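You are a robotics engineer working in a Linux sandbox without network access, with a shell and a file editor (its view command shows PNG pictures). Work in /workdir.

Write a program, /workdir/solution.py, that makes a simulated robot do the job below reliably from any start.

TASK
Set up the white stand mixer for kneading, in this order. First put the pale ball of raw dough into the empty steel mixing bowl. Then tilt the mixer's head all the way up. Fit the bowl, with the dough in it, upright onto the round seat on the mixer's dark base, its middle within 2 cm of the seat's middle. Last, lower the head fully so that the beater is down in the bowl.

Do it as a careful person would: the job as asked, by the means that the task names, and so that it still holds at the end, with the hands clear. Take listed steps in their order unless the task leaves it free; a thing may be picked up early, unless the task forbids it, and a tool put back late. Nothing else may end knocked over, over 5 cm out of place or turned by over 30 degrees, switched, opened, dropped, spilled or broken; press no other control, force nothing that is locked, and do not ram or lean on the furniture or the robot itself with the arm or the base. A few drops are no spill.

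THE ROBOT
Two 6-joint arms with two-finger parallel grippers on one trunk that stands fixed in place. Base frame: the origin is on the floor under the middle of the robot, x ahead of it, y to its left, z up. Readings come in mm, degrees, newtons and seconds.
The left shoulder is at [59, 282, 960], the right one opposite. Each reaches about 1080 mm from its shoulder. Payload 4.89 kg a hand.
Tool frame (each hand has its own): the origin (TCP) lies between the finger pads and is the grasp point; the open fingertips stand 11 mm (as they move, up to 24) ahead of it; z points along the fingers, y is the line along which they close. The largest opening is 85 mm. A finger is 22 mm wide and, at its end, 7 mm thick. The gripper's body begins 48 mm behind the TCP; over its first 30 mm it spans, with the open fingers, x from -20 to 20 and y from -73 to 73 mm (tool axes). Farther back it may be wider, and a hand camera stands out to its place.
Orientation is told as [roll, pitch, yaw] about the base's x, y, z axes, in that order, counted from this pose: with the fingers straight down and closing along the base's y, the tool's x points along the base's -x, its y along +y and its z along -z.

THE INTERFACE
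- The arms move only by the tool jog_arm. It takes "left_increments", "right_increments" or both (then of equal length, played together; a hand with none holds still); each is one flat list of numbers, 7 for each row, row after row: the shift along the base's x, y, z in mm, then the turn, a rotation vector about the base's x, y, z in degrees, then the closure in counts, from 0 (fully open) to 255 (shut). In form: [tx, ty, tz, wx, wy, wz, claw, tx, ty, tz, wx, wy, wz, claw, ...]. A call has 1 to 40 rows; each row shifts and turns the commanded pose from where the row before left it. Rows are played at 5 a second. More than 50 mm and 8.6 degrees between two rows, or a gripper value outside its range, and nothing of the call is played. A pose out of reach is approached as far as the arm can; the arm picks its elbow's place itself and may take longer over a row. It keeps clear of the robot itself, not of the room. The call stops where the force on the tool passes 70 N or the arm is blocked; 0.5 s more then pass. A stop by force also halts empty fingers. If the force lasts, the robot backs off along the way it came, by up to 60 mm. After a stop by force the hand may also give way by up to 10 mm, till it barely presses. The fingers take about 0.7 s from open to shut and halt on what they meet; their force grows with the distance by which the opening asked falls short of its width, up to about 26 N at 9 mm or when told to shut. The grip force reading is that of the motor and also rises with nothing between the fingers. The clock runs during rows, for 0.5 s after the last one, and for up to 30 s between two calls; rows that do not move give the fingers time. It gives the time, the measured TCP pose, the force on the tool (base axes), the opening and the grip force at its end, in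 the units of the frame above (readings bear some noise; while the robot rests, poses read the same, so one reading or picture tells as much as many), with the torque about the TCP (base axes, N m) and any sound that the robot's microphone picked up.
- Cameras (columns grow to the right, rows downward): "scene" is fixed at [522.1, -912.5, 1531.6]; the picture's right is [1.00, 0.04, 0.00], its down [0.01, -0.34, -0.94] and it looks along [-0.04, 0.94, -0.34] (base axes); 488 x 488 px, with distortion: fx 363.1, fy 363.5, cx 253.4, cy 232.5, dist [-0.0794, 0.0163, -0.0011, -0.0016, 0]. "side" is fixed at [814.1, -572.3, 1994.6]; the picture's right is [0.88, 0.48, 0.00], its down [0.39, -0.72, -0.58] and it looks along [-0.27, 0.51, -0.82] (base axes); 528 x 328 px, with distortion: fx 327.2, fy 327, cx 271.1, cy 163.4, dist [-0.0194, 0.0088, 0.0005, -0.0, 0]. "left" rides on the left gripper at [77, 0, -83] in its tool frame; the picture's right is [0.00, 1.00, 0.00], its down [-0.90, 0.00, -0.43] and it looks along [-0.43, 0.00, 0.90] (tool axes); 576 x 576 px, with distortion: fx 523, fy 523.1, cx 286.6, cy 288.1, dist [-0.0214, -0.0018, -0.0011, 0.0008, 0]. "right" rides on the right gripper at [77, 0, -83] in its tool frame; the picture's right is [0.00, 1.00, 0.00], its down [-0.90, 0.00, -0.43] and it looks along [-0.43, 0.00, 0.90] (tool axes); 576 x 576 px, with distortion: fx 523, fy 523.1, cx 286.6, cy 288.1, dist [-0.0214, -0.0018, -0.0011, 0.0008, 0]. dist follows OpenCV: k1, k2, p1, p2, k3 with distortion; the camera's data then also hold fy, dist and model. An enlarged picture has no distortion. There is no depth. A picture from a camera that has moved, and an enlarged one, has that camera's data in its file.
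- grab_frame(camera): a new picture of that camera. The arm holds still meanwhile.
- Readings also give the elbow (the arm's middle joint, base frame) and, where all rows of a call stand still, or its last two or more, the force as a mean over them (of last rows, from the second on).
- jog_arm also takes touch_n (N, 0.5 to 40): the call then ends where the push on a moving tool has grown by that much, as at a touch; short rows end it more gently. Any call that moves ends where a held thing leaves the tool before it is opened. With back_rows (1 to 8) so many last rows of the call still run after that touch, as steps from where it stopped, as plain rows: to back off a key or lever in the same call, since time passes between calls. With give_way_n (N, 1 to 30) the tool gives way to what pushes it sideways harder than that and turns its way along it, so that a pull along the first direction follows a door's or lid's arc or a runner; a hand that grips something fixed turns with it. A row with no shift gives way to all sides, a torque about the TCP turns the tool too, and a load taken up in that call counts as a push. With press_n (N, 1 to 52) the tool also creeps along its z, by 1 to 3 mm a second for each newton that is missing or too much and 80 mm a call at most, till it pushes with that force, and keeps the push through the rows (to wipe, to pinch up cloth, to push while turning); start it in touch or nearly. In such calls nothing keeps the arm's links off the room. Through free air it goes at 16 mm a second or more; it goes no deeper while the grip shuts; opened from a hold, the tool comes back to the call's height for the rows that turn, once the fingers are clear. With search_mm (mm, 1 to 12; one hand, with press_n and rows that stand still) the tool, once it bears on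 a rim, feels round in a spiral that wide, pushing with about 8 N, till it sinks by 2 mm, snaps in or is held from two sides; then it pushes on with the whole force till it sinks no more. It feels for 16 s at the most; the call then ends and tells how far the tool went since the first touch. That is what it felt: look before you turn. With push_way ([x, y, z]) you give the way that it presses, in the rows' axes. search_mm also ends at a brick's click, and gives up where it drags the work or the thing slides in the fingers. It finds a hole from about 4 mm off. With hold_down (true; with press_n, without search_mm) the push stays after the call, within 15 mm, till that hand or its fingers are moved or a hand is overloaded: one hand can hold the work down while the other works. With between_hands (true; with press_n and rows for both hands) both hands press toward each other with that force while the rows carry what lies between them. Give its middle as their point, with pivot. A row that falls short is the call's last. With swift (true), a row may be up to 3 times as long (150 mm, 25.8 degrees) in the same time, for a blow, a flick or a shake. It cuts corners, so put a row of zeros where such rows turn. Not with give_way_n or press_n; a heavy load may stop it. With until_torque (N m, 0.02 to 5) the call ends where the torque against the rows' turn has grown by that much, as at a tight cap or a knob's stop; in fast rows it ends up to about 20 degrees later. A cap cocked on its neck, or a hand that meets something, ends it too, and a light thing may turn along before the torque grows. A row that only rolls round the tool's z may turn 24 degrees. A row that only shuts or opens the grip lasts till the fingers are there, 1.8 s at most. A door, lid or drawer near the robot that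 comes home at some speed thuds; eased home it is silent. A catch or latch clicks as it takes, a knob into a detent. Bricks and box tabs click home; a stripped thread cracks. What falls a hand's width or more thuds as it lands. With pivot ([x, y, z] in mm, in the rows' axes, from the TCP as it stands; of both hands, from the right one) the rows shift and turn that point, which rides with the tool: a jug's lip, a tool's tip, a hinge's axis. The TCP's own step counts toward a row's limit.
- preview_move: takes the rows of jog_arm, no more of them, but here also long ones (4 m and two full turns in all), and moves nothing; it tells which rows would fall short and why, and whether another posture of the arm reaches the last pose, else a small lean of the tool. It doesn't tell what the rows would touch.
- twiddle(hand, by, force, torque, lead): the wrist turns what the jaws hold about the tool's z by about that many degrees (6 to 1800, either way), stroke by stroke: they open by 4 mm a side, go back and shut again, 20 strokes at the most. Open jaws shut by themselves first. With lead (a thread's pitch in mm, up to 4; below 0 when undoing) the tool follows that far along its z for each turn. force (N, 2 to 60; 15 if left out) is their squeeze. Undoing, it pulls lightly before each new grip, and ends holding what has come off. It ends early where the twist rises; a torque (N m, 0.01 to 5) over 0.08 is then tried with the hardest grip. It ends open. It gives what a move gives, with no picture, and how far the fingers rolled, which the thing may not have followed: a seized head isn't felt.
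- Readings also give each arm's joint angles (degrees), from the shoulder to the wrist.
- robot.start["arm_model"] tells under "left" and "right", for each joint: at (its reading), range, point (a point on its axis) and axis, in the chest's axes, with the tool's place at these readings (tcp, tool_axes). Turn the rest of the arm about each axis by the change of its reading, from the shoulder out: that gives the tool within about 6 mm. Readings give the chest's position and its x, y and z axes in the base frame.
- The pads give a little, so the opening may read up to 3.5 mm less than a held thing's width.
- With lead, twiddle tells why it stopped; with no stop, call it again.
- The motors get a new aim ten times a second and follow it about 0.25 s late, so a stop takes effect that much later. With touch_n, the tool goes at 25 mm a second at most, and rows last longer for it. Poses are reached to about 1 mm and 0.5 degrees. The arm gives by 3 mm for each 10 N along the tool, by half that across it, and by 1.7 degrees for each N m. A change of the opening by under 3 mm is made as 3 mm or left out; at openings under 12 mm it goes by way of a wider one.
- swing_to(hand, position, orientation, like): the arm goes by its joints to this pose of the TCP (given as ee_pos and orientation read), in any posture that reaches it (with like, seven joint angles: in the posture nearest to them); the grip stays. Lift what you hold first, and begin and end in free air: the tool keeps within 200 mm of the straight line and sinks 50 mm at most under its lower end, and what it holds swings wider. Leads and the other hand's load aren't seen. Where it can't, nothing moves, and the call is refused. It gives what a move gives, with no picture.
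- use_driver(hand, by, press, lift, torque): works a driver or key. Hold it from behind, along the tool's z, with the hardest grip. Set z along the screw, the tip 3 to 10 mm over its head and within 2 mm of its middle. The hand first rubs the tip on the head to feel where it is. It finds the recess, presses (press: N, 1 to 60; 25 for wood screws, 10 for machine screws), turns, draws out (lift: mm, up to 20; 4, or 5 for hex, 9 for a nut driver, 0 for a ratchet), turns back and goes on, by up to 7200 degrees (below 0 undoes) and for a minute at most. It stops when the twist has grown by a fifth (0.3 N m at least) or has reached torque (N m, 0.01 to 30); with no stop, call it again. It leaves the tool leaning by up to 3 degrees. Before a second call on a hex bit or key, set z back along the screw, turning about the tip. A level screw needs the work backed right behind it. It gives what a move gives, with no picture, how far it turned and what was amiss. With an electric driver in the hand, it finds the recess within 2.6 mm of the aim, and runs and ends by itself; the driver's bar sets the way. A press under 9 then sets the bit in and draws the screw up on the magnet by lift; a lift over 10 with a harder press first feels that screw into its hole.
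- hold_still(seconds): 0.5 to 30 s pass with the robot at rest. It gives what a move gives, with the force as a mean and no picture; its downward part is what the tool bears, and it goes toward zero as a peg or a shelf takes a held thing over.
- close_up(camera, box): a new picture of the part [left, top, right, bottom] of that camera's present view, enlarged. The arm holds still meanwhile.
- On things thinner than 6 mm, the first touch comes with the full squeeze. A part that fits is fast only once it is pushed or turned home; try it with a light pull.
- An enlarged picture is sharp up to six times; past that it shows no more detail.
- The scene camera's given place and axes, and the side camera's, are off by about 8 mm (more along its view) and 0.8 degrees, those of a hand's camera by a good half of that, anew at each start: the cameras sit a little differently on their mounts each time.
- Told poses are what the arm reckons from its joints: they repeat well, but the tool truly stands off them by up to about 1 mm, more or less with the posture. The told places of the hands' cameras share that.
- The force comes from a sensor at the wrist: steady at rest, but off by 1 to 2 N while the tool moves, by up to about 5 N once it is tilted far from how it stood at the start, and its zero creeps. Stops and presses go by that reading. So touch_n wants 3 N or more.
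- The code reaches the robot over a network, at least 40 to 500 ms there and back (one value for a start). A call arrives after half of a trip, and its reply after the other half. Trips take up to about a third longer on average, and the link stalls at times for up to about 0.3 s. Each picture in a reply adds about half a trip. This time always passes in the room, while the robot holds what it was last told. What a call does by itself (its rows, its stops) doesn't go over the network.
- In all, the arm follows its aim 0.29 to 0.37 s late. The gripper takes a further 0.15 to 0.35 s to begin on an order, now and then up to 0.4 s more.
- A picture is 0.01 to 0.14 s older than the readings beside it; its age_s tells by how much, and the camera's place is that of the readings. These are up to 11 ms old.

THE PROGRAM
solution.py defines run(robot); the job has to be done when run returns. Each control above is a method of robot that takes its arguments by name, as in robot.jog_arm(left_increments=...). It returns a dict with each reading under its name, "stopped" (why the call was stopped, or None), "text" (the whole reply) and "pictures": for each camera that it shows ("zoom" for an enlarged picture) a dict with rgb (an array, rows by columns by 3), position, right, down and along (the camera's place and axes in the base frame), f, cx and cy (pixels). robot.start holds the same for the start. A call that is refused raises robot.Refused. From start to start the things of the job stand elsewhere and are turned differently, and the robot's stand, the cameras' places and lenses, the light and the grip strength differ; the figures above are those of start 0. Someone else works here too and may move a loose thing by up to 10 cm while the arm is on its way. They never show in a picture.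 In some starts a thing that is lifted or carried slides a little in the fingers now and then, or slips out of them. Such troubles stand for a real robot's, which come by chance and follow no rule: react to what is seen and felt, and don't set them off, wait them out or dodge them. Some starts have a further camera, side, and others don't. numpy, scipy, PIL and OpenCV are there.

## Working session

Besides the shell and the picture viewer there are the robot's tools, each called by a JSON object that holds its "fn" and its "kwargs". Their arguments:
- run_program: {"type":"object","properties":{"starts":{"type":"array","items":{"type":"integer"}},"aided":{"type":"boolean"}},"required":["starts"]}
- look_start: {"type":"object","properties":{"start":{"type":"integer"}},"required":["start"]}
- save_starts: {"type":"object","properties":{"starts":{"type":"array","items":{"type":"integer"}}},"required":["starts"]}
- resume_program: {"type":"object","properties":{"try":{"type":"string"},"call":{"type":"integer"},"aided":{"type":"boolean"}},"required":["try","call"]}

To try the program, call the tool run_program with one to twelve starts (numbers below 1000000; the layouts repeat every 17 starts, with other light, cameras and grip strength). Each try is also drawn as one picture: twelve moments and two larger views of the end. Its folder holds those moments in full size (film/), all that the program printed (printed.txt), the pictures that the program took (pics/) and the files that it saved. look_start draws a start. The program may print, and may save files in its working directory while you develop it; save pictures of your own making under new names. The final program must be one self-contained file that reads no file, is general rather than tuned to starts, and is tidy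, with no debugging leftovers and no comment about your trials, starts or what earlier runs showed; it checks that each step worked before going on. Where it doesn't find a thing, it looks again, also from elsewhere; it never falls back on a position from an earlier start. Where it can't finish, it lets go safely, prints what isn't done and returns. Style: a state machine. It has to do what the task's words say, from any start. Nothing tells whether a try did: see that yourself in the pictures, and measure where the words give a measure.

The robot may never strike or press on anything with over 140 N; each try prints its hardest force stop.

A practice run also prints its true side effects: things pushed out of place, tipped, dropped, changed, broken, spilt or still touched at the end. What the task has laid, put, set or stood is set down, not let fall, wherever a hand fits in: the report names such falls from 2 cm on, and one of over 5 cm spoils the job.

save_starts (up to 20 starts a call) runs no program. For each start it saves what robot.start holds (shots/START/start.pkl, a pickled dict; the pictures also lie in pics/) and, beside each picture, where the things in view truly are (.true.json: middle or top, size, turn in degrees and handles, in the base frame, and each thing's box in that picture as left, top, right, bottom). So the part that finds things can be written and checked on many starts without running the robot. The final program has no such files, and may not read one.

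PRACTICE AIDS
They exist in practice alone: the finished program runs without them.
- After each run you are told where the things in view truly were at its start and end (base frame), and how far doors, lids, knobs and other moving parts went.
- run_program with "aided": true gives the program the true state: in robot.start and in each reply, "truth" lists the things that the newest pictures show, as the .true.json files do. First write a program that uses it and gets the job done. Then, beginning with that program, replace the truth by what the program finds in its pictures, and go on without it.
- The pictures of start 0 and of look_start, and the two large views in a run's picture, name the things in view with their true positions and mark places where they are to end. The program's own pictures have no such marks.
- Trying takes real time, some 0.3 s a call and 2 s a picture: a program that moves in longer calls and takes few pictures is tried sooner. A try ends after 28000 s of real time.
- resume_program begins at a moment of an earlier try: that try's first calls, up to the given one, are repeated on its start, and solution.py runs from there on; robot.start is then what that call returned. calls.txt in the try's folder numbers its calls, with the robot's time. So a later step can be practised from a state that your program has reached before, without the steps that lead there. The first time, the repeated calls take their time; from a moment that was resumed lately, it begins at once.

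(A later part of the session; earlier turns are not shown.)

```bash
cd /workdir && cat src/e1_fit.py src/e2_find.py
```

```text
# ---------------------------------------------------------------- fitting shapes to pictures

DARK, STEEL, LIGHT = -1, 0, 1
EDGE_NOISE = 3.0


class Solid:
    """A convex piece of a thing, as the cameras see it."""

    def __init__(self, rides_on, tone, *points):
        self.rides_on, self.tone, self.points = rides_on, tone, np.vstack(points)
        self.faces = np.unique(ConvexHull(self.points).equations.round(5), axis=0)

    def frame(self, room):
        return (room.bowl.foot, np.eye(3)) if self.rides_on == "bowl" else room.mixer.frame(self.rides_on == "head")


def disc(centre, radius, first=X, second=Y, count=20):
    angles = np.linspace(0, 2 * np.pi, count, endpoint=False)[:, None]
    return centre + radius * (np.cos(angles) * first + np.sin(angles) * second)


def slab(back, front, half, cut, heights):
    """Corners of an upright block whose upright edges are cut off."""
    return np.vstack([corners((back, front), (cut - half, half - cut), heights),
                      corners((back + cut, front - cut), (-half, half), heights)])


def mirrored(points):
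    return np.vstack([points, np.array(points) * [1, -1, 1]])


MIXER_SOLIDS = (
    Solid("body", DARK, slab(-172, 172, 124, 25.5, (5.5, 23.5)), slab(-162, 162, 114, 25.5, (35.5,))),  # base
    Solid("body", LIGHT, disc([70, 0, 36], 55.3), disc([70, 0, 38], 55.3)),  # seat
    Solid("body", DARK, slab(-156.5, -39, 54.5, 9, (36,)), slab(-150.5, -39, 53, 9, (223,))),  # column
    Solid("head", LIGHT, mirrored([(-133, 60, 231), (-169, 53, 270), (-164, 55, 347), (-151, 64.5, 337),
                                   (74.5, 63.5, 337), (91, 56.5, 347.5), (140, 46, 305), (126.5, 64, 302.5),
                                   (135.5, 53, 230.5), (112.5, 62, 233.5)])),  # shell
    Solid("head", DARK, *(disc([70, 0, height], 44, count=12) for height in (206.5, 229))),  # beater's collar
    Solid("head", DARK, *(disc([-86, side, 287], 33.5, X, Z, 12) for side in (60, 65))),  # dial
    Solid("head", DARK, mirrored(disc(GRIP_BAR + 30 * Y, 5, X, Z, 8))),  # grip bar and its two legs
    *(Solid("head", DARK, *(disc(GRIP_BAR + [back, side, 0], 5, Y, Z, 8) for back in (-34, 0))) for side in (-34, 34)),
)
BOWL_SOLID = Solid("bowl", STEEL, *(disc(height * Z, radius, count=16) for radius, height in BOWL_WALL[[1, 3, 4, 6]]))


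def solids_in(room):
    return (MIXER_SOLIDS if room.mixer else ()) + ((BOWL_SOLID,) if room.bowl else ())


def first_hit(view, room, pixels):
    """For each pixel, the number of the nearest solid (-1 for none) and its depth."""
    rays = view.rays(pixels)
    numbers, depths = np.full(len(rays), -1), np.full(len(rays), np.inf)
    for number, solid in enumerate(solids_in(room)):
        origin, axes = solid.frame(room)
        rates = rays @ (axes @ solid.faces[:, :3].T) + 1e-12
        reach = -(solid.faces[:, :3] @ ((view.place - origin) @ axes) + solid.faces[:, 3]) / rates
        enter, leave = np.where(rates < 0, reach, 0).max(1), np.where(rates > 0, reach, np.inf).min(1)
        hit = (enter < leave) & (enter < depths)
        numbers[hit], depths[hit] = number, enter[hit]
    return numbers, depths


def in_sight(view, room, points, slack=8.0):
    """Which points are in the picture, with no solid and no part of the robot before them."""
    pixels = view.pixels(points)
    depths = (points - view.place) @ view.axes[2]
    return (view.read(view.free, pixels[None])[0] > 0.99) & (first_hit(view, room, pixels)[1] > depths - slack)


def mixer_outline(view, room):
    """Visible points on the outlines of the mixer's solids, with normals in the picture, tones and carriers."""
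    points, normals, numbers = [], [], []
    for number, solid in enumerate(MIXER_SOLIDS):
        origin, axes = solid.frame(room)
        placed = origin + solid.points @ axes.T
        if ((placed - view.place) @ view.axes[2]).min() < 30:
            continue
        pixels = view.pixels(placed)
        ring = cv2.convexHull(pixels.astype(np.float32), returnPoints=False)[:, 0]
        ring = np.append(ring, ring[0])
        sides = np.diff(pixels[ring], axis=0)
        marks = np.concatenate([[0], np.cumsum(np.linalg.norm(sides, axis=1))])
        at = np.arange(2, marks[-1], 7 if marks[-1] > 250 else 4)
        points.append(np.column_stack([np.interp(at, marks, column) for column in placed[ring].T]))
        normals.append(unit(sides[np.searchsorted(marks, at) - 1])[:, ::-1] * [1, -1])
        numbers.append(np.full(len(at), number))
    if not points:
        return np.zeros((0, 3)), np.zeros((0, 2)), np.zeros(0), np.zeros(0, str)
    points, normals, numbers = np.vstack(points), np.vstack(normals), np.concatenate(numbers)
    tones = np.array([solid.tone for solid in solids_in(room)] + [9])
    pixels = view.pixels(points)
    inside, outside = (first_hit(view, room, pixels + shift * normals)[0] for shift in (-2.5, 2.5))
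    keep = (inside == numbers) & (tones[outside] != tones[numbers]) & (view.read(view.free, pixels[None])[0] > 0.99)
    carriers = np.array([solid.rides_on for solid in MIXER_SOLIDS])
    return points[keep], normals[keep], tones[numbers[keep]], carriers[numbers[keep]]


def rim_outline(view, room):
    """The same for the bowl's rim."""
    angles = np.arange(0, 360, 3.0)
    points, ahead = (room.bowl.ring(RIM_RADIUS, RIM_HEIGHT, angles + more) for more in (0, 1))
    keep = in_sight(view, replace(room, bowl=None), points)
    normals = unit(view.pixels(ahead[keep]) - view.pixels(points[keep]))[:, ::-1] * [1, -1]
    return points[keep], normals, np.full(keep.sum(), STEEL), np.full(keep.sum(), "bowl")


def edges_near(view, pixels, normals, tones, reach):
    """Offset along each normal to the best edge that suits the tone inside, and how far to trust it (0 to 1)."""
    steps = np.arange(-reach - 2, reach + 3.0)
    lines = pixels[:, None] + steps[:, None] * normals[:, None]
    along = (normals[:, ::-1] * [1, -1])[:, None]
    profile = sum(view.read(view.light, lines + shift * along) for shift in (-2, 0, 2)) / 3
    free = view.read(view.free, lines) > 0.99
    slope = (profile[:, 2:] - profile[:, :-2]) / 2 * (free[:, 2:] & free[:, :-2])
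    strength = np.where(tones[:, None] == STEEL, ndimage.gaussian_filter1d(np.abs(slope), 1.0, axis=1),
                        np.maximum(-tones[:, None] * slope, 0))
    before, here, after = strength[:, :-2], strength[:, 1:-1], strength[:, 2:]
    trust = np.where((here >= before) & (here >= after), here ** 2 / (here ** 2 + 0.02 ** 2), 0)
    best = np.arange(len(pixels)), (trust * np.sqrt(here) * np.exp(-(steps[2:-2] / reach) ** 2)).argmax(1)
    fine = (after - before)[best] / np.maximum(2 * (2 * here - before - after)[best], 1e-6)
    return steps[2:-2][best[1]] + np.clip(fine, -0.5, 0.5), trust[best]


def edge_equations(view, room, outline, reach):
    """How each outline point moves with the unknowns of a fit, its offset from its edge, and its trust.

    The unknowns: the mixer's x, y, facing and tilt, the bowl's x and y, then the two cameras' mounts.
    """
    points, normals, tones, carriers = outline
    if not len(points):
        return np.zeros((0, 18)), np.zeros(0), np.zeros(0)
    seen = (points - view.place) @ view.axes.T
    nearness = np.clip(450 / np.median(seen[:, 2]), 1, 3)
    offsets, trust = edges_near(view, view.pixels(points), normals, tones, round(reach * nearness))
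    across = normals * view.focal / seen[:, 2:]
    in_camera = np.column_stack([across, -(across * seen[:, :2]).sum(1) / seen[:, 2]])
    pull = in_camera @ view.axes
    rows = np.zeros((len(points), 18))
    if room.mixer:
        mixer = room.mixer
        rows[:, :2] = pull[:, :2]
        rows[:, 2] = np.radians(np.cross(points - mixer.frame()[0], pull)[:, 2])
        rows[:, 3] = np.radians(np.cross(points - mixer.place(HINGE), pull) @ -mixer.sideways) * (carriers == "head")
    rows[:, 4:6] = pull[:, :2] * (carriers == "bowl")[:, None]
    rows[carriers == "bowl", :4] = 0
    first = 6 + 6 * HANDS.index(view.hand)
    rows[:, first:first + 6] = -np.hstack([in_camera, np.radians(np.cross(seen, in_camera))])
    return rows / nearness, offsets / nearness, trust


def fit(views, room, reaches, finds=(mixer_outline,), cameras=None):
    """Move the room's mixer or bowl until their outlines lie on edges; with cameras, refine their mounts too."""
    for reach in reaches:
        weights, pulls = np.diag(np.concatenate([[1e-3, 1e-3, 1e-2, 1e-2, 1e-3, 1e-3], np.zeros(12)])), np.zeros(18)
        for view, find in itertools.product(views, finds):
            rows, offsets, trust = edge_equations(view, room, find(view, room), reach)
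            weighted = rows.T * trust / (1 + (3 * offsets / reach) ** 2) / EDGE_NOISE ** 2
            weights, pulls = weights + weighted @ rows, pulls + weighted @ offsets
        if cameras:
            step = cameras.refine(weights, pulls)
        else:
            step = np.linalg.solve(weights[:6, :6], pulls[:6])
        if room.mixer:
            x, y, facing, tilt = np.array(astuple(room.mixer)) + step[:4]
            room = replace(room, mixer=Mixer(x, y, wrap(facing), float(np.clip(tilt, -2, HEAD_UP + 2))))
        if room.bowl:
            room = replace(room, bowl=replace(room.bowl, x=room.bowl.x + step[4], y=room.bowl.y + step[5]))
    return room


def support(views, room, find, reach=5):
    """How many points of an outline lie on an edge in the views, and how many there are."""
    found = total = 0.0
    for view in views:
        _, offsets, trust = edge_equations(view, room, find(view, room), reach)
        found, total = found + trust @ np.exp(-(2 * offsets / reach) ** 2), total + len(trust)
    return found, total


class Cameras:
    """How the hands' cameras truly sit on their mounts, learnt from the fits."""

    def __init__(self):
        self.mounts = np.zeros((2, 6))
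        self.known = self.mounts.ravel().copy()
        self.sureness = self.learnt = np.diag(np.tile([2.5, 2.5, 5.0, 0.27, 0.27, 0.27], 2) ** -2.0)

    def refine(self, weights, pulls):
        """One step of a fit with the mounts among its unknowns. Returns the step for the things."""
        weights[6:, 6:] += self.sureness
        pulls[6:] += self.sureness @ (self.known - self.mounts.ravel())
        step = np.linalg.solve(weights, pulls)
        self.mounts += step[6:].reshape(2, 6)
        self.learnt = np.linalg.inv(np.linalg.inv(weights)[6:, 6:])
        return step[:6]

    def accept(self):
        self.known, self.sureness = self.mounts.ravel().copy(), self.learnt


# ---------------------------------------------------------------- finding things

MAP_X, MAP_Y, MAP_STEP = (400, 1250), (-800, 800), 2.5
KETTLE_RINGS = ((89.0, TOP + 12), (60.0, TOP + 215))
KETTLE_RADIUS, KETTLE_TOP = 140.0, TOP + 245
LOAF_RADIUS, LOAF_TOP = 85.0, TOP + 105
CRUST_REDNESS, DOUGH_TINT = 0.095, 0.05


def top_map(z, step=MAP_STEP):
    x, y = np.meshgrid(np.arange(*MAP_X, step), np.arange(*MAP_Y, step), indexing="ij")
    return np.stack([x, y, np.full(x.shape, z)], -1)


def map_slopes(view, grid, blur=0.0):
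    """The picture's slopes of brightness along x and y on a level map, and where that map is in the picture."""
    pixels = view.pixels(grid)
    flat = ndimage.gaussian_filter(view.read(view.light, pixels), blur)
    seen = ndimage.minimum_filter(view.read(view.free, pixels), 3 + 4 * int(blur)) > 0.99
    return *(slope * seen for slope in np.gradient(flat)), seen


def matched(image, pattern):
    return cv2.filter2D(image.astype(np.float32), -1, pattern.astype(np.float32), borderType=cv2.BORDER_CONSTANT)


def peaks(scores, size, count):
    found = np.argwhere(scores == ndimage.maximum_filter(scores, size))
    return [tuple(index) for index in found[np.argsort(-scores[tuple(found.T)])[:count]]]


def find_edge(views):
    """The x of the counter's front edge, the strongest long step up in brightness; None if there is none."""
    grid = top_map(TOP)[:160]
    steps = 0
    for view in views:
        slope, _, seen = map_slopes(view, grid, 1.0)
        step = np.ma.median(np.ma.array(slope, mask=~seen), axis=1).filled(0) * (seen.sum(1) > 40)
        steps = steps + ndimage.gaussian_filter1d(np.maximum(step, 0) ** 1.5, 3.0)
    return grid[steps.argmax(), 0, 0] if np.max(steps) > 0.004 else None


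def base_guesses(views, edge, count=5):
    """Places and turns at which the outline of the mixer's dark base suits the views best."""
    grid = top_map(TOP + 22, 5.0)
    along_x = along_y = 0
    for view in views:
        slope_x, slope_y, _ = map_slopes(view, grid, 1.2)
        size = np.hypot(slope_x, slope_y) + 0.04
        along_x, along_y = along_x + slope_x / size, along_y + slope_y / size
    around = np.stack(np.meshgrid(*[np.arange(-235, 236, 5.0)] * 2, [0], indexing="ij"), -1)[:, :, 0]
    turns, scores = range(0, 180, 6), []
    for facing in turns:
        outside = box_distance(around @ turn(Z, facing), (-147, -99, -999), (147, 99, 999)) - 25
        outward_x, outward_y = np.gradient(np.tanh(outside / 10))
        scores.append(matched(along_x, outward_x) + matched(along_y, outward_y))
    scores = np.array(scores) * (np.abs(grid[..., 0] - edge - COUNTER_DEPTH / 2) < COUNTER_DEPTH / 2 - 90)
    return [(*grid[i, j, :2], turns[k]) for k, i, j in peaks(scores, (5, 13, 13), count)]


def merit(views, room, find, reach=5):
    found, total = support(views, room, find, reach)
    return found - 0.35 * total


def best_tilt(views, room):
    rooms = [replace(room, mixer=replace(room.mixer, tilt=tilt)) for tilt in np.arange(0, HEAD_UP + 1, 2.5)]
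    return max(rooms, key=lambda option: merit(views, option, mixer_outline, 9))


def find_mixer(views, room):
    """The mixer, sought over the whole counter and where it was last seen; None if nothing suits."""
    guesses = [Mixer(x, y, facing + back, tilt) for x, y, facing in base_guesses(views, room.edge)
               for back in (0, 180) for tilt in (0, HEAD_UP)]
    rooms = [fit(views, Room(room.edge, guess), (18, 12, 8)) for guess in guesses + [room.mixer] if guess]
    rooms.sort(key=lambda option: -merit(views, option, mixer_outline, 8))
    rooms = [fit(views, best_tilt(views, option), (10, 7, 6)) for option in rooms[:2]]
    best = max(rooms, key=lambda option: merit(views, option, mixer_outline, 8))
    found, total = support(views, best, mixer_outline, 8)
    return best.mixer if found > max(60, 0.42 * total) else None


def ring_scores(views, radius, z):
    """For each place of the level map, how well a ring round it lies on edges in the views."""
    grid = top_map(z)
    straight = diagonal = seen_by = 0
    for view in views:
        slope_x, slope_y, seen = map_slopes(view, grid)
        size = slope_x ** 2 + slope_y ** 2 + 0.025 ** 2
        straight, diagonal = straight + (slope_x ** 2 - slope_y ** 2) / size, diagonal + 2 * slope_x * slope_y / size
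        seen_by = seen_by + seen
    half = int(radius / MAP_STEP) + 5
    x, y = np.mgrid[-half:half + 1, -half:half + 1] * MAP_STEP
    ring = np.exp(-((np.hypot(x, y) - radius) / 4.5) ** 2)
    twice = 2 * np.arctan2(y, x)
    votes = matched(straight, ring * np.cos(twice)) + matched(diagonal, ring * np.sin(twice))
    return votes / (matched(seen_by, ring) + 0.7 * ring.sum())


def over_base(mixer, points):
    local = mixer.local(points)
    return (np.abs(local[..., 0]) < 172) & (np.abs(local[..., 1]) < 124)


def find_bowl(views, room):
    """The upright bowl, on the counter or on the mixer's base, by its rim; None if nothing suits."""
    grid, guesses = top_map(TOP), []
    on_base = over_base(room.mixer, grid)
    for z, there, count in ((TOP, ~on_base & (grid[..., 0] > room.edge), 4), (TOP + SEAT[2], on_base, 2)):
        scores = ring_scores(views, RIM_RADIUS, z + RIM_HEIGHT) * there
        guesses += [Bowl(*grid[index][:2], z, room.bowl.ear if room.bowl else 0.0) for index in peaks(scores, 9, count)]
    rooms = [fit(views, replace(room, bowl=guess), (9, 6, 5), finds=[rim_outline]) for guess in guesses]
    best = max(rooms, key=lambda option: merit(views, option, rim_outline, 6))
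    found, total = support(views, best, rim_outline, 6)
    return best.bowl if found > max(30, 0.45 * total) else None


def ear_scores(views, room, angles):
    """For each bearing, how much speaks for a thin bar where the bowl's ear would be; 0 where that is hidden."""
    line = BOWL_EAR[:-1] + np.diff(BOWL_EAR, axis=0) * np.array([0.3, 0.55, 0.8])[:, None, None]
    scores = np.zeros(len(angles))
    points, ahead = (np.vstack([replace(room.bowl, ear=angle).ear_points(profile.reshape(-1, 2)) for angle in angles])
                     for profile in (line, line + unit(np.diff(BOWL_EAR, axis=0))))
    for view in views:
        across = np.cross(ahead - points, unit(points - view.place))
        broadside = np.linalg.norm(across, axis=1)
        sides = []
        for side in (-1, 1):
            cut = points[:, None] + side * np.arange(2.0, 9.5)[:, None] * unit(across)[:, None]
            profile = view.read(view.light, view.pixels(cut))
            sides.append(np.abs(profile[:, 2:] - profile[:, :-2]).max(1))
        contrast = np.minimum(*sides)
        seen = in_sight(view, room, points, 0) & (np.hypot(*(points - room.bowl.foot)[:, :2].T) > RIM_RADIUS + 6)
        scores += (seen * broadside * (contrast / (contrast + 0.06) - 0.35)).reshape(len(angles), -1).sum(1)
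    return scores


def find_ear(views, room):
    """The bearing of the bowl's ear, and whether the views leave no doubt of it."""
    angles = np.arange(-180, 180, 3.0)
    scores = ear_scores(views, room, angles)
    best = scores.argmax()
    rival = scores[np.abs(wrap(angles - angles[best])) > 20].max()
    return angles[best], scores[best] > max(0.8, rival + 0.8)


def find_posts(views, room):
    """Other things that stand on the counter, as upright cylinders (x, y, radius, top)."""
    grid = top_map(TOP)
    apart = box_distance(room.mixer.local(grid), *BODY_BOXES[0]) > 70
    apart &= (np.linalg.norm(grid - room.bowl.foot, axis=-1) > 150) & (grid[..., 0] > room.edge + 60)
    base, lid = (ndimage.maximum_filter(ring_scores(views, *ring), 3) for ring in KETTLE_RINGS)
    scores = np.minimum(base, lid) * apart
    posts = [(*grid[index][:2], KETTLE_RADIUS, KETTLE_TOP) for index in peaks(scores, 9, 1) if scores[index] > 0.06]
    loaves = [patch for view in views for patch in yellow_patches(view, room, 60)
              if patch.redness > CRUST_REDNESS and patch.place[0] > room.edge + 60]
    if loaves:
        posts.append((*max(loaves, key=lambda patch: patch.steepness).place[:2], LOAF_RADIUS, LOAF_TOP))
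    return tuple(posts)


def tints(view, room):
    """Brightness, yellowness and redness of each pixel against the counter's."""
    red, green, blue = cv2.split(cv2.GaussianBlur(view.colour, (0, 0), 1.5))
    tint = np.dstack([view.light, (red + green) / 2 - blue, red - green])
    grid = top_map(TOP, 12.0)
    points = grid[np.abs(grid[..., 0] - room.edge - COUNTER_DEPTH / 2) < COUNTER_DEPTH / 2 - 20]
    points = points[in_sight(view, room, points)]
    return tint - np.median(view.read(tint, view.pixels(points)[None])[0], axis=0) if len(points) > 20 else 0 * tint


@dataclass(frozen=True)
class Patch:
    place: np.ndarray
    width: float
    length: float
    lengthwise: float
    redness: float
    contrast: float
    whole: bool
    steepness: float


def yellow_patches(view, room, height):
    """Bright yellowish things outside the bowl, their outlines taken so high above what they lie on."""
    tint = tints(view, room)
    pixels = np.stack(np.meshgrid(*(np.arange(n) for n in view.light.shape[::-1])), -1)
    front = view.at_height(pixels, TOP)[..., 0] > room.edge + 4
    yellow = ndimage.binary_fill_holes(ndimage.binary_closing((tint[..., 1] > 0.065) & front, iterations=2))
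    labels, _ = ndimage.label(ndimage.binary_opening(yellow & (view.free > 0), iterations=5))
    for number in np.flatnonzero(np.bincount(labels.ravel())[1:] > 500) + 1:
        area = labels == number
        if np.median(tint[area, 2]) < CRUST_REDNESS:
            area &= tint[..., 0] > np.percentile(tint[area, 0], 80) - 0.45
        outline = max(cv2.findContours(area.astype(np.uint8), cv2.RETR_EXTERNAL, cv2.CHAIN_APPROX_NONE)[0],
                      key=cv2.contourArea)[:, 0].astype(float)
        middle = outline.mean(0)
        (solid,), (depth,) = first_hit(view, room, middle[None])
        if solid == len(MIXER_SOLIDS) or cv2.contourArea(outline.astype(np.float32)) < 400:
            continue
        floor = TOP if solid < 0 else (view.place + depth * view.rays(middle))[2]
        hull = cv2.convexHull(view.at_height(outline, floor + height)[:, :2].astype(np.float32))
        centre, sides, angle = cv2.minAreaRect(hull)
        outward = unit(outline - middle)
        inner, outer = (view.read(view.light, (outline + shift * outward)[None])[0] for shift in (-4, 4))
        if min(sides) > 55 and centre[0] < room.edge + COUNTER_DEPTH - 30:
            yield Patch(np.array([*centre, floor + height]), min(sides), max(sides), angle + 90 * (sides[1] > sides[0]),
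                        np.median(tint[area, 2]), np.median(inner - outer),
                        view.read(view.free, (outline + 4 * outward)[None]).min() > 0.99, -unit(view.rays(middle))[2])


def find_dough(views, room):
    """The dough outside the bowl: pale, yellowish and, unlike spilt flour, sharply outlined. None if not seen."""
    patches = [patch for view in views for patch in yellow_patches(view, room, 19)
               if patch.redness < CRUST_REDNESS and patch.contrast > 0.2 and 85 < patch.length < 200]
    return max(patches, key=lambda patch: patch.whole + patch.steepness + min(patch.contrast, 0.5), default=None)


def bowl_yellowness(views, room):
    """How yellow the inside of the bowl looks; the steel takes on the colour of the dough in it."""
    points = np.vstack([room.bowl.ring(radius, RIM_HEIGHT, np.arange(0, 360, 12)) for radius in (25, 50, 75)])
    values = []
    for view in views:
        seen = points[in_sight(view, replace(room, bowl=None), points)]
        if len(seen) > 15:
            values += list(view.read(tints(view, room), view.pixels(seen)[None])[0, :, 1])
    return np.median(values) if values else 0.0
```

```bash
cd /workdir && cat src/f_body.py src/g_scene.py
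```

```text
# ---------------------------------------------------------------- moving

FAST, STEADY, GENTLE, SLOW = (38.0, 7.0), (22.0, 4.5), (12.0, 2.5), (5.0, 1.5)


def counts(gap):
    """The closure that gives an opening."""
    return float(np.clip(255 - 3 * gap, 0, 255))


def paced(poses, pace):
    """One pose for each row along a way, easing at its ends and corners."""
    places = np.array([p for p, _ in poses])
    turns = Rotation.from_matrix([a for _, a in poses])
    steps = np.diff(places, axis=0)
    legs = 1e-3 + np.maximum(np.linalg.norm(steps, axis=1) / pace[0],
                             np.degrees((turns[1:] * turns[:-1].inv()).magnitude()) / pace[1])
    marks = np.concatenate([[0], np.cumsum(legs)])
    bends = np.linalg.norm(np.diff(steps / legs[:, None], axis=0), axis=1) > 12
    easy = marks[np.concatenate([[True], bends, [True]])]
    at = [0.0]
    while at[-1] < marks[-1]:
        at.append(min(marks[-1], at[-1] + min(1.0, 7 / pace[0] + 0.5 * np.abs(easy - at[-1]).min())))
    return list(zip(np.column_stack([np.interp(at, marks, column) for column in places.T]),
                    Slerp(marks, turns)(at).as_matrix()))


class Body:
    """The robot's hands: their readings, what they were last told, and moves along poses."""

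    def __init__(self, robot):
        self.robot = robot
        self.readings = dict(robot.start)
        self.arms = {hand: Arm(robot.start, hand) for hand in HANDS}
        self.aim = {hand: self.pose(hand) for hand in HANDS}
        self.closure = {hand: counts(self.gap(hand)) for hand in HANDS}
        self.trail = {hand: [] for hand in HANDS}

    def pose(self, hand):
        turned = Rotation.from_euler("xyz", self.readings[hand + "_orientation"], degrees=True)
        return np.array(self.readings[hand + "_ee_pos"], float), turned.as_matrix() @ TOOL_DOWN

    def gap(self, hand):
        return self.readings[hand + "_finger_gap"]

    def force(self, hand):
        return np.array(self.readings[hand + "_ft_force"], float)

    def holds(self, hand):
        return self.gap(hand) > 2 and self.readings[hand + "_grip_force"] > 2.5

    def balls(self, hand):
        q = np.delete(self.readings[hand + "_joint angles"], 2)[None]
        centres, radii = self.arms[hand].balls(q, gripper(self.gap(hand)))
        return centres[0], radii

    def clearance(self, hand, room):
        centres, radii = self.balls(hand)
        return (room.distance(centres) - radii).min()

    def picture(self, camera):
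        return self.robot.grab_frame(camera=camera)["pictures"][camera]

    def play(self, hand, poses, **options):
        """Play one row to each pose. Returns why the robot stopped early, or None."""
        for first in range(0, len(poses), 40):
            batch = poses[first:first + 40]
            rows = [float(value) for (p, a), (q, b) in zip([self.aim[hand], *batch], batch)
                    for value in (*(q - p), *turn_between(a, b), self.closure[hand])]
            self.readings.update(self.robot.jog_arm(**{hand + "_increments": rows}, **options))
            stop = self.readings["stopped"]
            if stop:
                note("STOP", stop[:60] if "as much as" in stop else stop, self.pose(hand)[0], batch[-1][0], self.force(hand), self.gap(hand))
                reached = np.argmin([np.linalg.norm(place - self.pose(hand)[0]) for place, _ in batch])
                batch = [*batch[:reached], self.pose(hand)]
            self.aim[hand] = batch[-1]
            self.trail[hand] += batch
            if stop:
                return stop
        return None

    def miss(self, hand):
        """How far a hand is from its aim, a degree counted as 1.5 mm."""
        (place, axes), (goal, goal_axes) = self.pose(hand), self.aim[hand]
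        return max(np.linalg.norm(goal - place), 1.5 * np.linalg.norm(turn_between(axes, goal_axes)))

    def move(self, hand, poses, pace=STEADY):
        """Go along poses, and make up once for a small miss at their end."""
        for way in (poses, poses[-1:]):
            stop = self.play(hand, paced([self.aim[hand], *way], pace)[1:])
            allowed = 3 + 0.4 * np.linalg.norm(self.force(hand))
            if not stop and self.miss(hand) > allowed:
                stop = self.play(hand, [self.aim[hand]] * 3)
            if stop:
                raise Trouble(f"the {hand} hand stopped on its way: {stop}")
            miss = self.miss(hand)
            if miss <= allowed:
                return
            note("MISS", miss, self.pose(hand)[0], self.aim[hand][0], self.force(hand), self.readings[hand + "_joint angles"], self.readings["text"][-300:] if miss > 12 else "")
            self.aim[hand] = self.pose(hand)
            if miss > 40:
                break
        if miss > 12:
            raise Trouble(f"the {hand} hand fell short of its aim")

    def feel(self, hand, goal, force):
        """Move slowly and straight until the push has grown by a force. Returns whether that ended the move."""
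        start, line = self.aim[hand][0], unit(goal[0] - self.aim[hand][0])
        touched = self.play(hand, paced([self.aim[hand], goal], SLOW)[1:], touch_n=force)
        if touched:
            self.aim[hand] = start + line * ((self.pose(hand)[0] - start) @ line), goal[1]
        return bool(touched)

    def ease_off(self, hand, empty):
        """Stop pushing on what the hand holds."""
        for _ in range(5):
            if np.linalg.norm(self.force(hand) - empty) < 5:
                return
            self.play(hand, densify([self.aim[hand], self.pose(hand)], 4, 1.5)[1:] + [self.pose(hand)])

    def set_gap(self, hand, gap):
        if abs(self.closure[hand] - counts(gap)) > 1:
            self.closure[hand] = counts(gap)
            self.play(hand, [self.aim[hand]])

    def resting_force(self, hand):
        self.play(hand, [self.aim[hand]] * 4)
        return self.force(hand)

    def room_for(self, hand, room):
        """The room with the other arm in it."""
        centres, radii = self.balls(other(hand))
        return replace(room, balls=(centres[10::2], radii[10::2] + 15))

    def travel(self, hand, room, goal, load=None):
        """Go through free air to a pose. Returns False, without moving, if there is no way."""
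        tool = gripper(self.gap(hand))
        way = free_way(self.arms[hand], self.room_for(hand, room), self.aim[hand], goal,
                       tool if load is None else np.vstack([tool, load]))
        if way is not None:
            self.move(hand, way[1:], FAST if load is None else STEADY)
        return way is not None


def other(hand):
    return HANDS[1 - HANDS.index(hand)]



# ---------------------------------------------------------------- looking

UNSEEN_ROOM = Room(edge=500.0, posts=((5540.0, 0.0, 5000.0, 1300.0),))

# Rounds of the left camera's place, target and spin for a survey; the right camera's are mirrored.
SURVEY_ROUNDS = ((((400, 300, 1530), (720, 330, 930), 0), ((400, 330, 1540), (830, 30, 1020), 30)),
                 (((420, 190, 1590), (740, 60, 930), 0), ((420, 520, 1520), (860, 330, 950), 20)),
                 (((330, 220, 1440), (900, 120, 1000), 0), ((380, 420, 1560), (620, 120, 920), 45)))

# Rounds of the left and right camera's side, rise and distance as seen from a thing.
MIXER_STANCES = (((135, 35, 620), (215, 35, 620)), ((165, 25, 560), (245, 45, 620)))
BOWL_STANCES = (((130, 86, 400), (240, 50, 440)), ((100, 55, 420), (200, 80, 420)), ((170, 50, 450), (270, 60, 450)))


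class Scene:
    """What the robot knows of the things on the counter, and its ways of looking at them."""

    def __init__(self, body):
        self.body = body
        self.cameras = Cameras()
        self.room = UNSEEN_ROOM
        self.dough = None
        self.dough_in_bowl = False

    def know(self, **things):
        self.room = replace(self.room, **things)

    def off_seat(self):
        return np.linalg.norm((self.room.bowl.foot - self.room.mixer.place(SEAT))[:2])

    def shoot(self, hand):
        return View(self.body.picture(hand), hand, self.body.gap(hand), self.body.balls(other(hand)),
                    self.cameras.mounts[HANDS.index(hand)])

    def aim_camera(self, hand, target, side, rise, distance):
        """Bring a hand's camera as near as may be to a stance, aimed at a target. Returns whether it got there."""
        options = sorted(itertools.product(range(-90, 91, 15), (0, -10, 10, -20, 20, -30), (0, -60, 60, 130, 200),
                                           (0, -35, 35, -90, 90, -135, 135)),
                         key=lambda o: (abs(o[0]) * math.cos(math.radians(rise)) + 1.5 * abs(o[1])
                                        + 0.2 * abs(o[2]) + 0.25 * abs(o[3])))[:1200]
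        poses = []
        for more_side, more_rise, farther, spin in options:
            up = math.radians(min(rise + more_rise, 88))
            place = target + (distance + farther) * (math.cos(up) * heading(side + more_side) + math.sin(up) * Z)
            poses.append(camera_pose(place, target, spin))
        arm = self.body.arms[hand]
        q = postures(arm, poses)
        good = (self.body.room_for(hand, self.room).clearance(arm, q, gripper(OPEN)) > 45) & (arm.slack(q) > 8)
        self.body.set_gap(hand, OPEN)
        return any(self.body.travel(hand, self.room, poses[index]) for index in np.flatnonzero(good)[:60:10])

    def rounds_of_views(self, target, stances):
        """More and more pictures of a target, two at a time; the hand that is farther out moves first."""
        views = []
        for pair in stances:
            for hand in sorted(HANDS, key=lambda h: -self.body.pose(h)[0][0]):
                if self.aim_camera(hand, target, *pair[HANDS.index(hand)]):
                    views.append(self.shoot(hand))
            if views:
                yield views

    def park(self, hand, target):
        """Take a hand out of the other's way, its camera on a target."""
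        place = np.array([370.0, 590.0, 1440.0]) * self.body.arms[hand].mirror
        self.body.set_gap(hand, OPEN)
        if not any(self.body.travel(hand, self.room, camera_pose(place, target, spin)) for spin in (0, 30, -30)):
            raise Trouble(f"the {hand} hand has no way back")

    def settle(self, views, *finds):
        self.room = fit(views, self.room, (7, 5, 4, 4), finds, self.cameras)
        self.cameras.accept()
        note("settled", self.room, self.cameras.mounts)

    def survey(self):
        """Find everything anew."""
        views = []
        for stances in SURVEY_ROUNDS:
            for hand in sorted(HANDS, key=lambda h: -self.body.pose(h)[0][0]):
                mirror = self.body.arms[hand].mirror
                self.body.set_gap(hand, OPEN)
                for place, target, spin in stances:
                    if self.body.travel(hand, self.room, camera_pose(place * mirror, target * mirror, spin * mirror[1])):
                        views.append(self.shoot(hand))
            missing = self.read_survey(views)
            if not missing:
                return
        raise Trouble(f"the {missing} is not seen")

    def read_survey(self, views):
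        """Take in what the views of a survey show. Returns the first thing that they lack, or None."""
        edge = find_edge(views) if self.room is UNSEEN_ROOM else self.room.edge
        if edge is None:
            return "counter"
        mixer = find_mixer(views, replace(self.room, edge=edge))
        if mixer is None:
            return "mixer"
        bowl = find_bowl(views, replace(self.room, edge=edge, mixer=mixer))
        if bowl is None:
            return "bowl"
        self.room = Room(edge, mixer, bowl)
        self.settle(views, mixer_outline, rim_outline)
        self.know(posts=find_posts(views, self.room))
        self.know(bowl=replace(self.room.bowl, ear=find_ear(views, self.room)[0]))
        self.dough = find_dough(views, self.room)
        self.dough_in_bowl = bowl_yellowness(views, self.room) > DOUGH_TINT or (self.dough_in_bowl and not self.dough)
        note("survey", self.room, self.dough, self.dough_in_bowl)
        return None if self.dough or self.dough_in_bowl else "dough"

    def look_at_mixer(self, with_bowl=False):
        """Find the mixer and its head's tilt anew, and, if asked, the bowl on it."""
        mixer = self.room.mixer
        for views in self.rounds_of_views(mixer.place(np.array([40, 0, 170 + 1.2 * mixer.tilt])), MIXER_STANCES):
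            mixer = find_mixer(views, self.room)
            bowl = mixer and find_bowl(views, replace(self.room, mixer=mixer)) if with_bowl else self.room.bowl
            if mixer and bowl:
                self.know(mixer=mixer, bowl=bowl)
                self.settle(views, *(mixer_outline, rim_outline)[:1 + with_bowl])
                return
        raise Trouble("the mixer or its bowl is not seen")

    def look_at_bowl(self, with_ear=False):
        """Find the bowl anew from above, see whether the dough is in it and, if asked, where its ear is."""
        seen = False
        for views in self.rounds_of_views(self.room.bowl.foot + 110 * Z, BOWL_STANCES):
            bowl = find_bowl(views, self.room)
            if bowl:
                seen = True
                self.know(bowl=bowl)
                self.settle(views, rim_outline)
                self.dough_in_bowl = bowl_yellowness(views, self.room) > DOUGH_TINT
                ear, sure = find_ear(views, self.room)
                note("ear", ear, sure, "yellow", bowl_yellowness(views, self.room) * 100)
                if sure or with_ear:
                    self.know(bowl=replace(self.room.bowl, ear=ear))
                if sure or not with_ear:
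                    return
        if not seen:
            raise Trouble("the bowl is not seen")

    def check_mixer(self, views):
        """Make sure that the views do not show the mixer somewhere else than it is thought to be."""
        before, now = self.room.mixer, find_mixer(views, self.room)
        note("check mixer", now and np.array(astuple(now)) - astuple(before))
        if now and max(np.linalg.norm(now.place(spot) - before.place(spot)) for spot in (SEAT, HINGE)) > 14:
            self.know(mixer=now)
            raise Trouble("the mixer has been moved")

    def follow_bowl(self, views, hand):
        """Find the bowl in the views, or else with a free hand's camera. Returns how far it has moved."""
        before, bowl = self.room.bowl, find_bowl(views, self.room)
        for pair in BOWL_STANCES[1:]:
            if not bowl and self.aim_camera(hand, before.foot + 110 * Z, *pair[HANDS.index(hand)]):
                bowl = find_bowl([self.shoot(hand)], self.room)
        if not bowl:
            raise Trouble("the bowl is not seen")
        self.know(bowl=bowl)
        note("follow bowl", self.room, bowl.foot - before.foot)
        return np.linalg.norm(bowl.foot - before.foot)
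```

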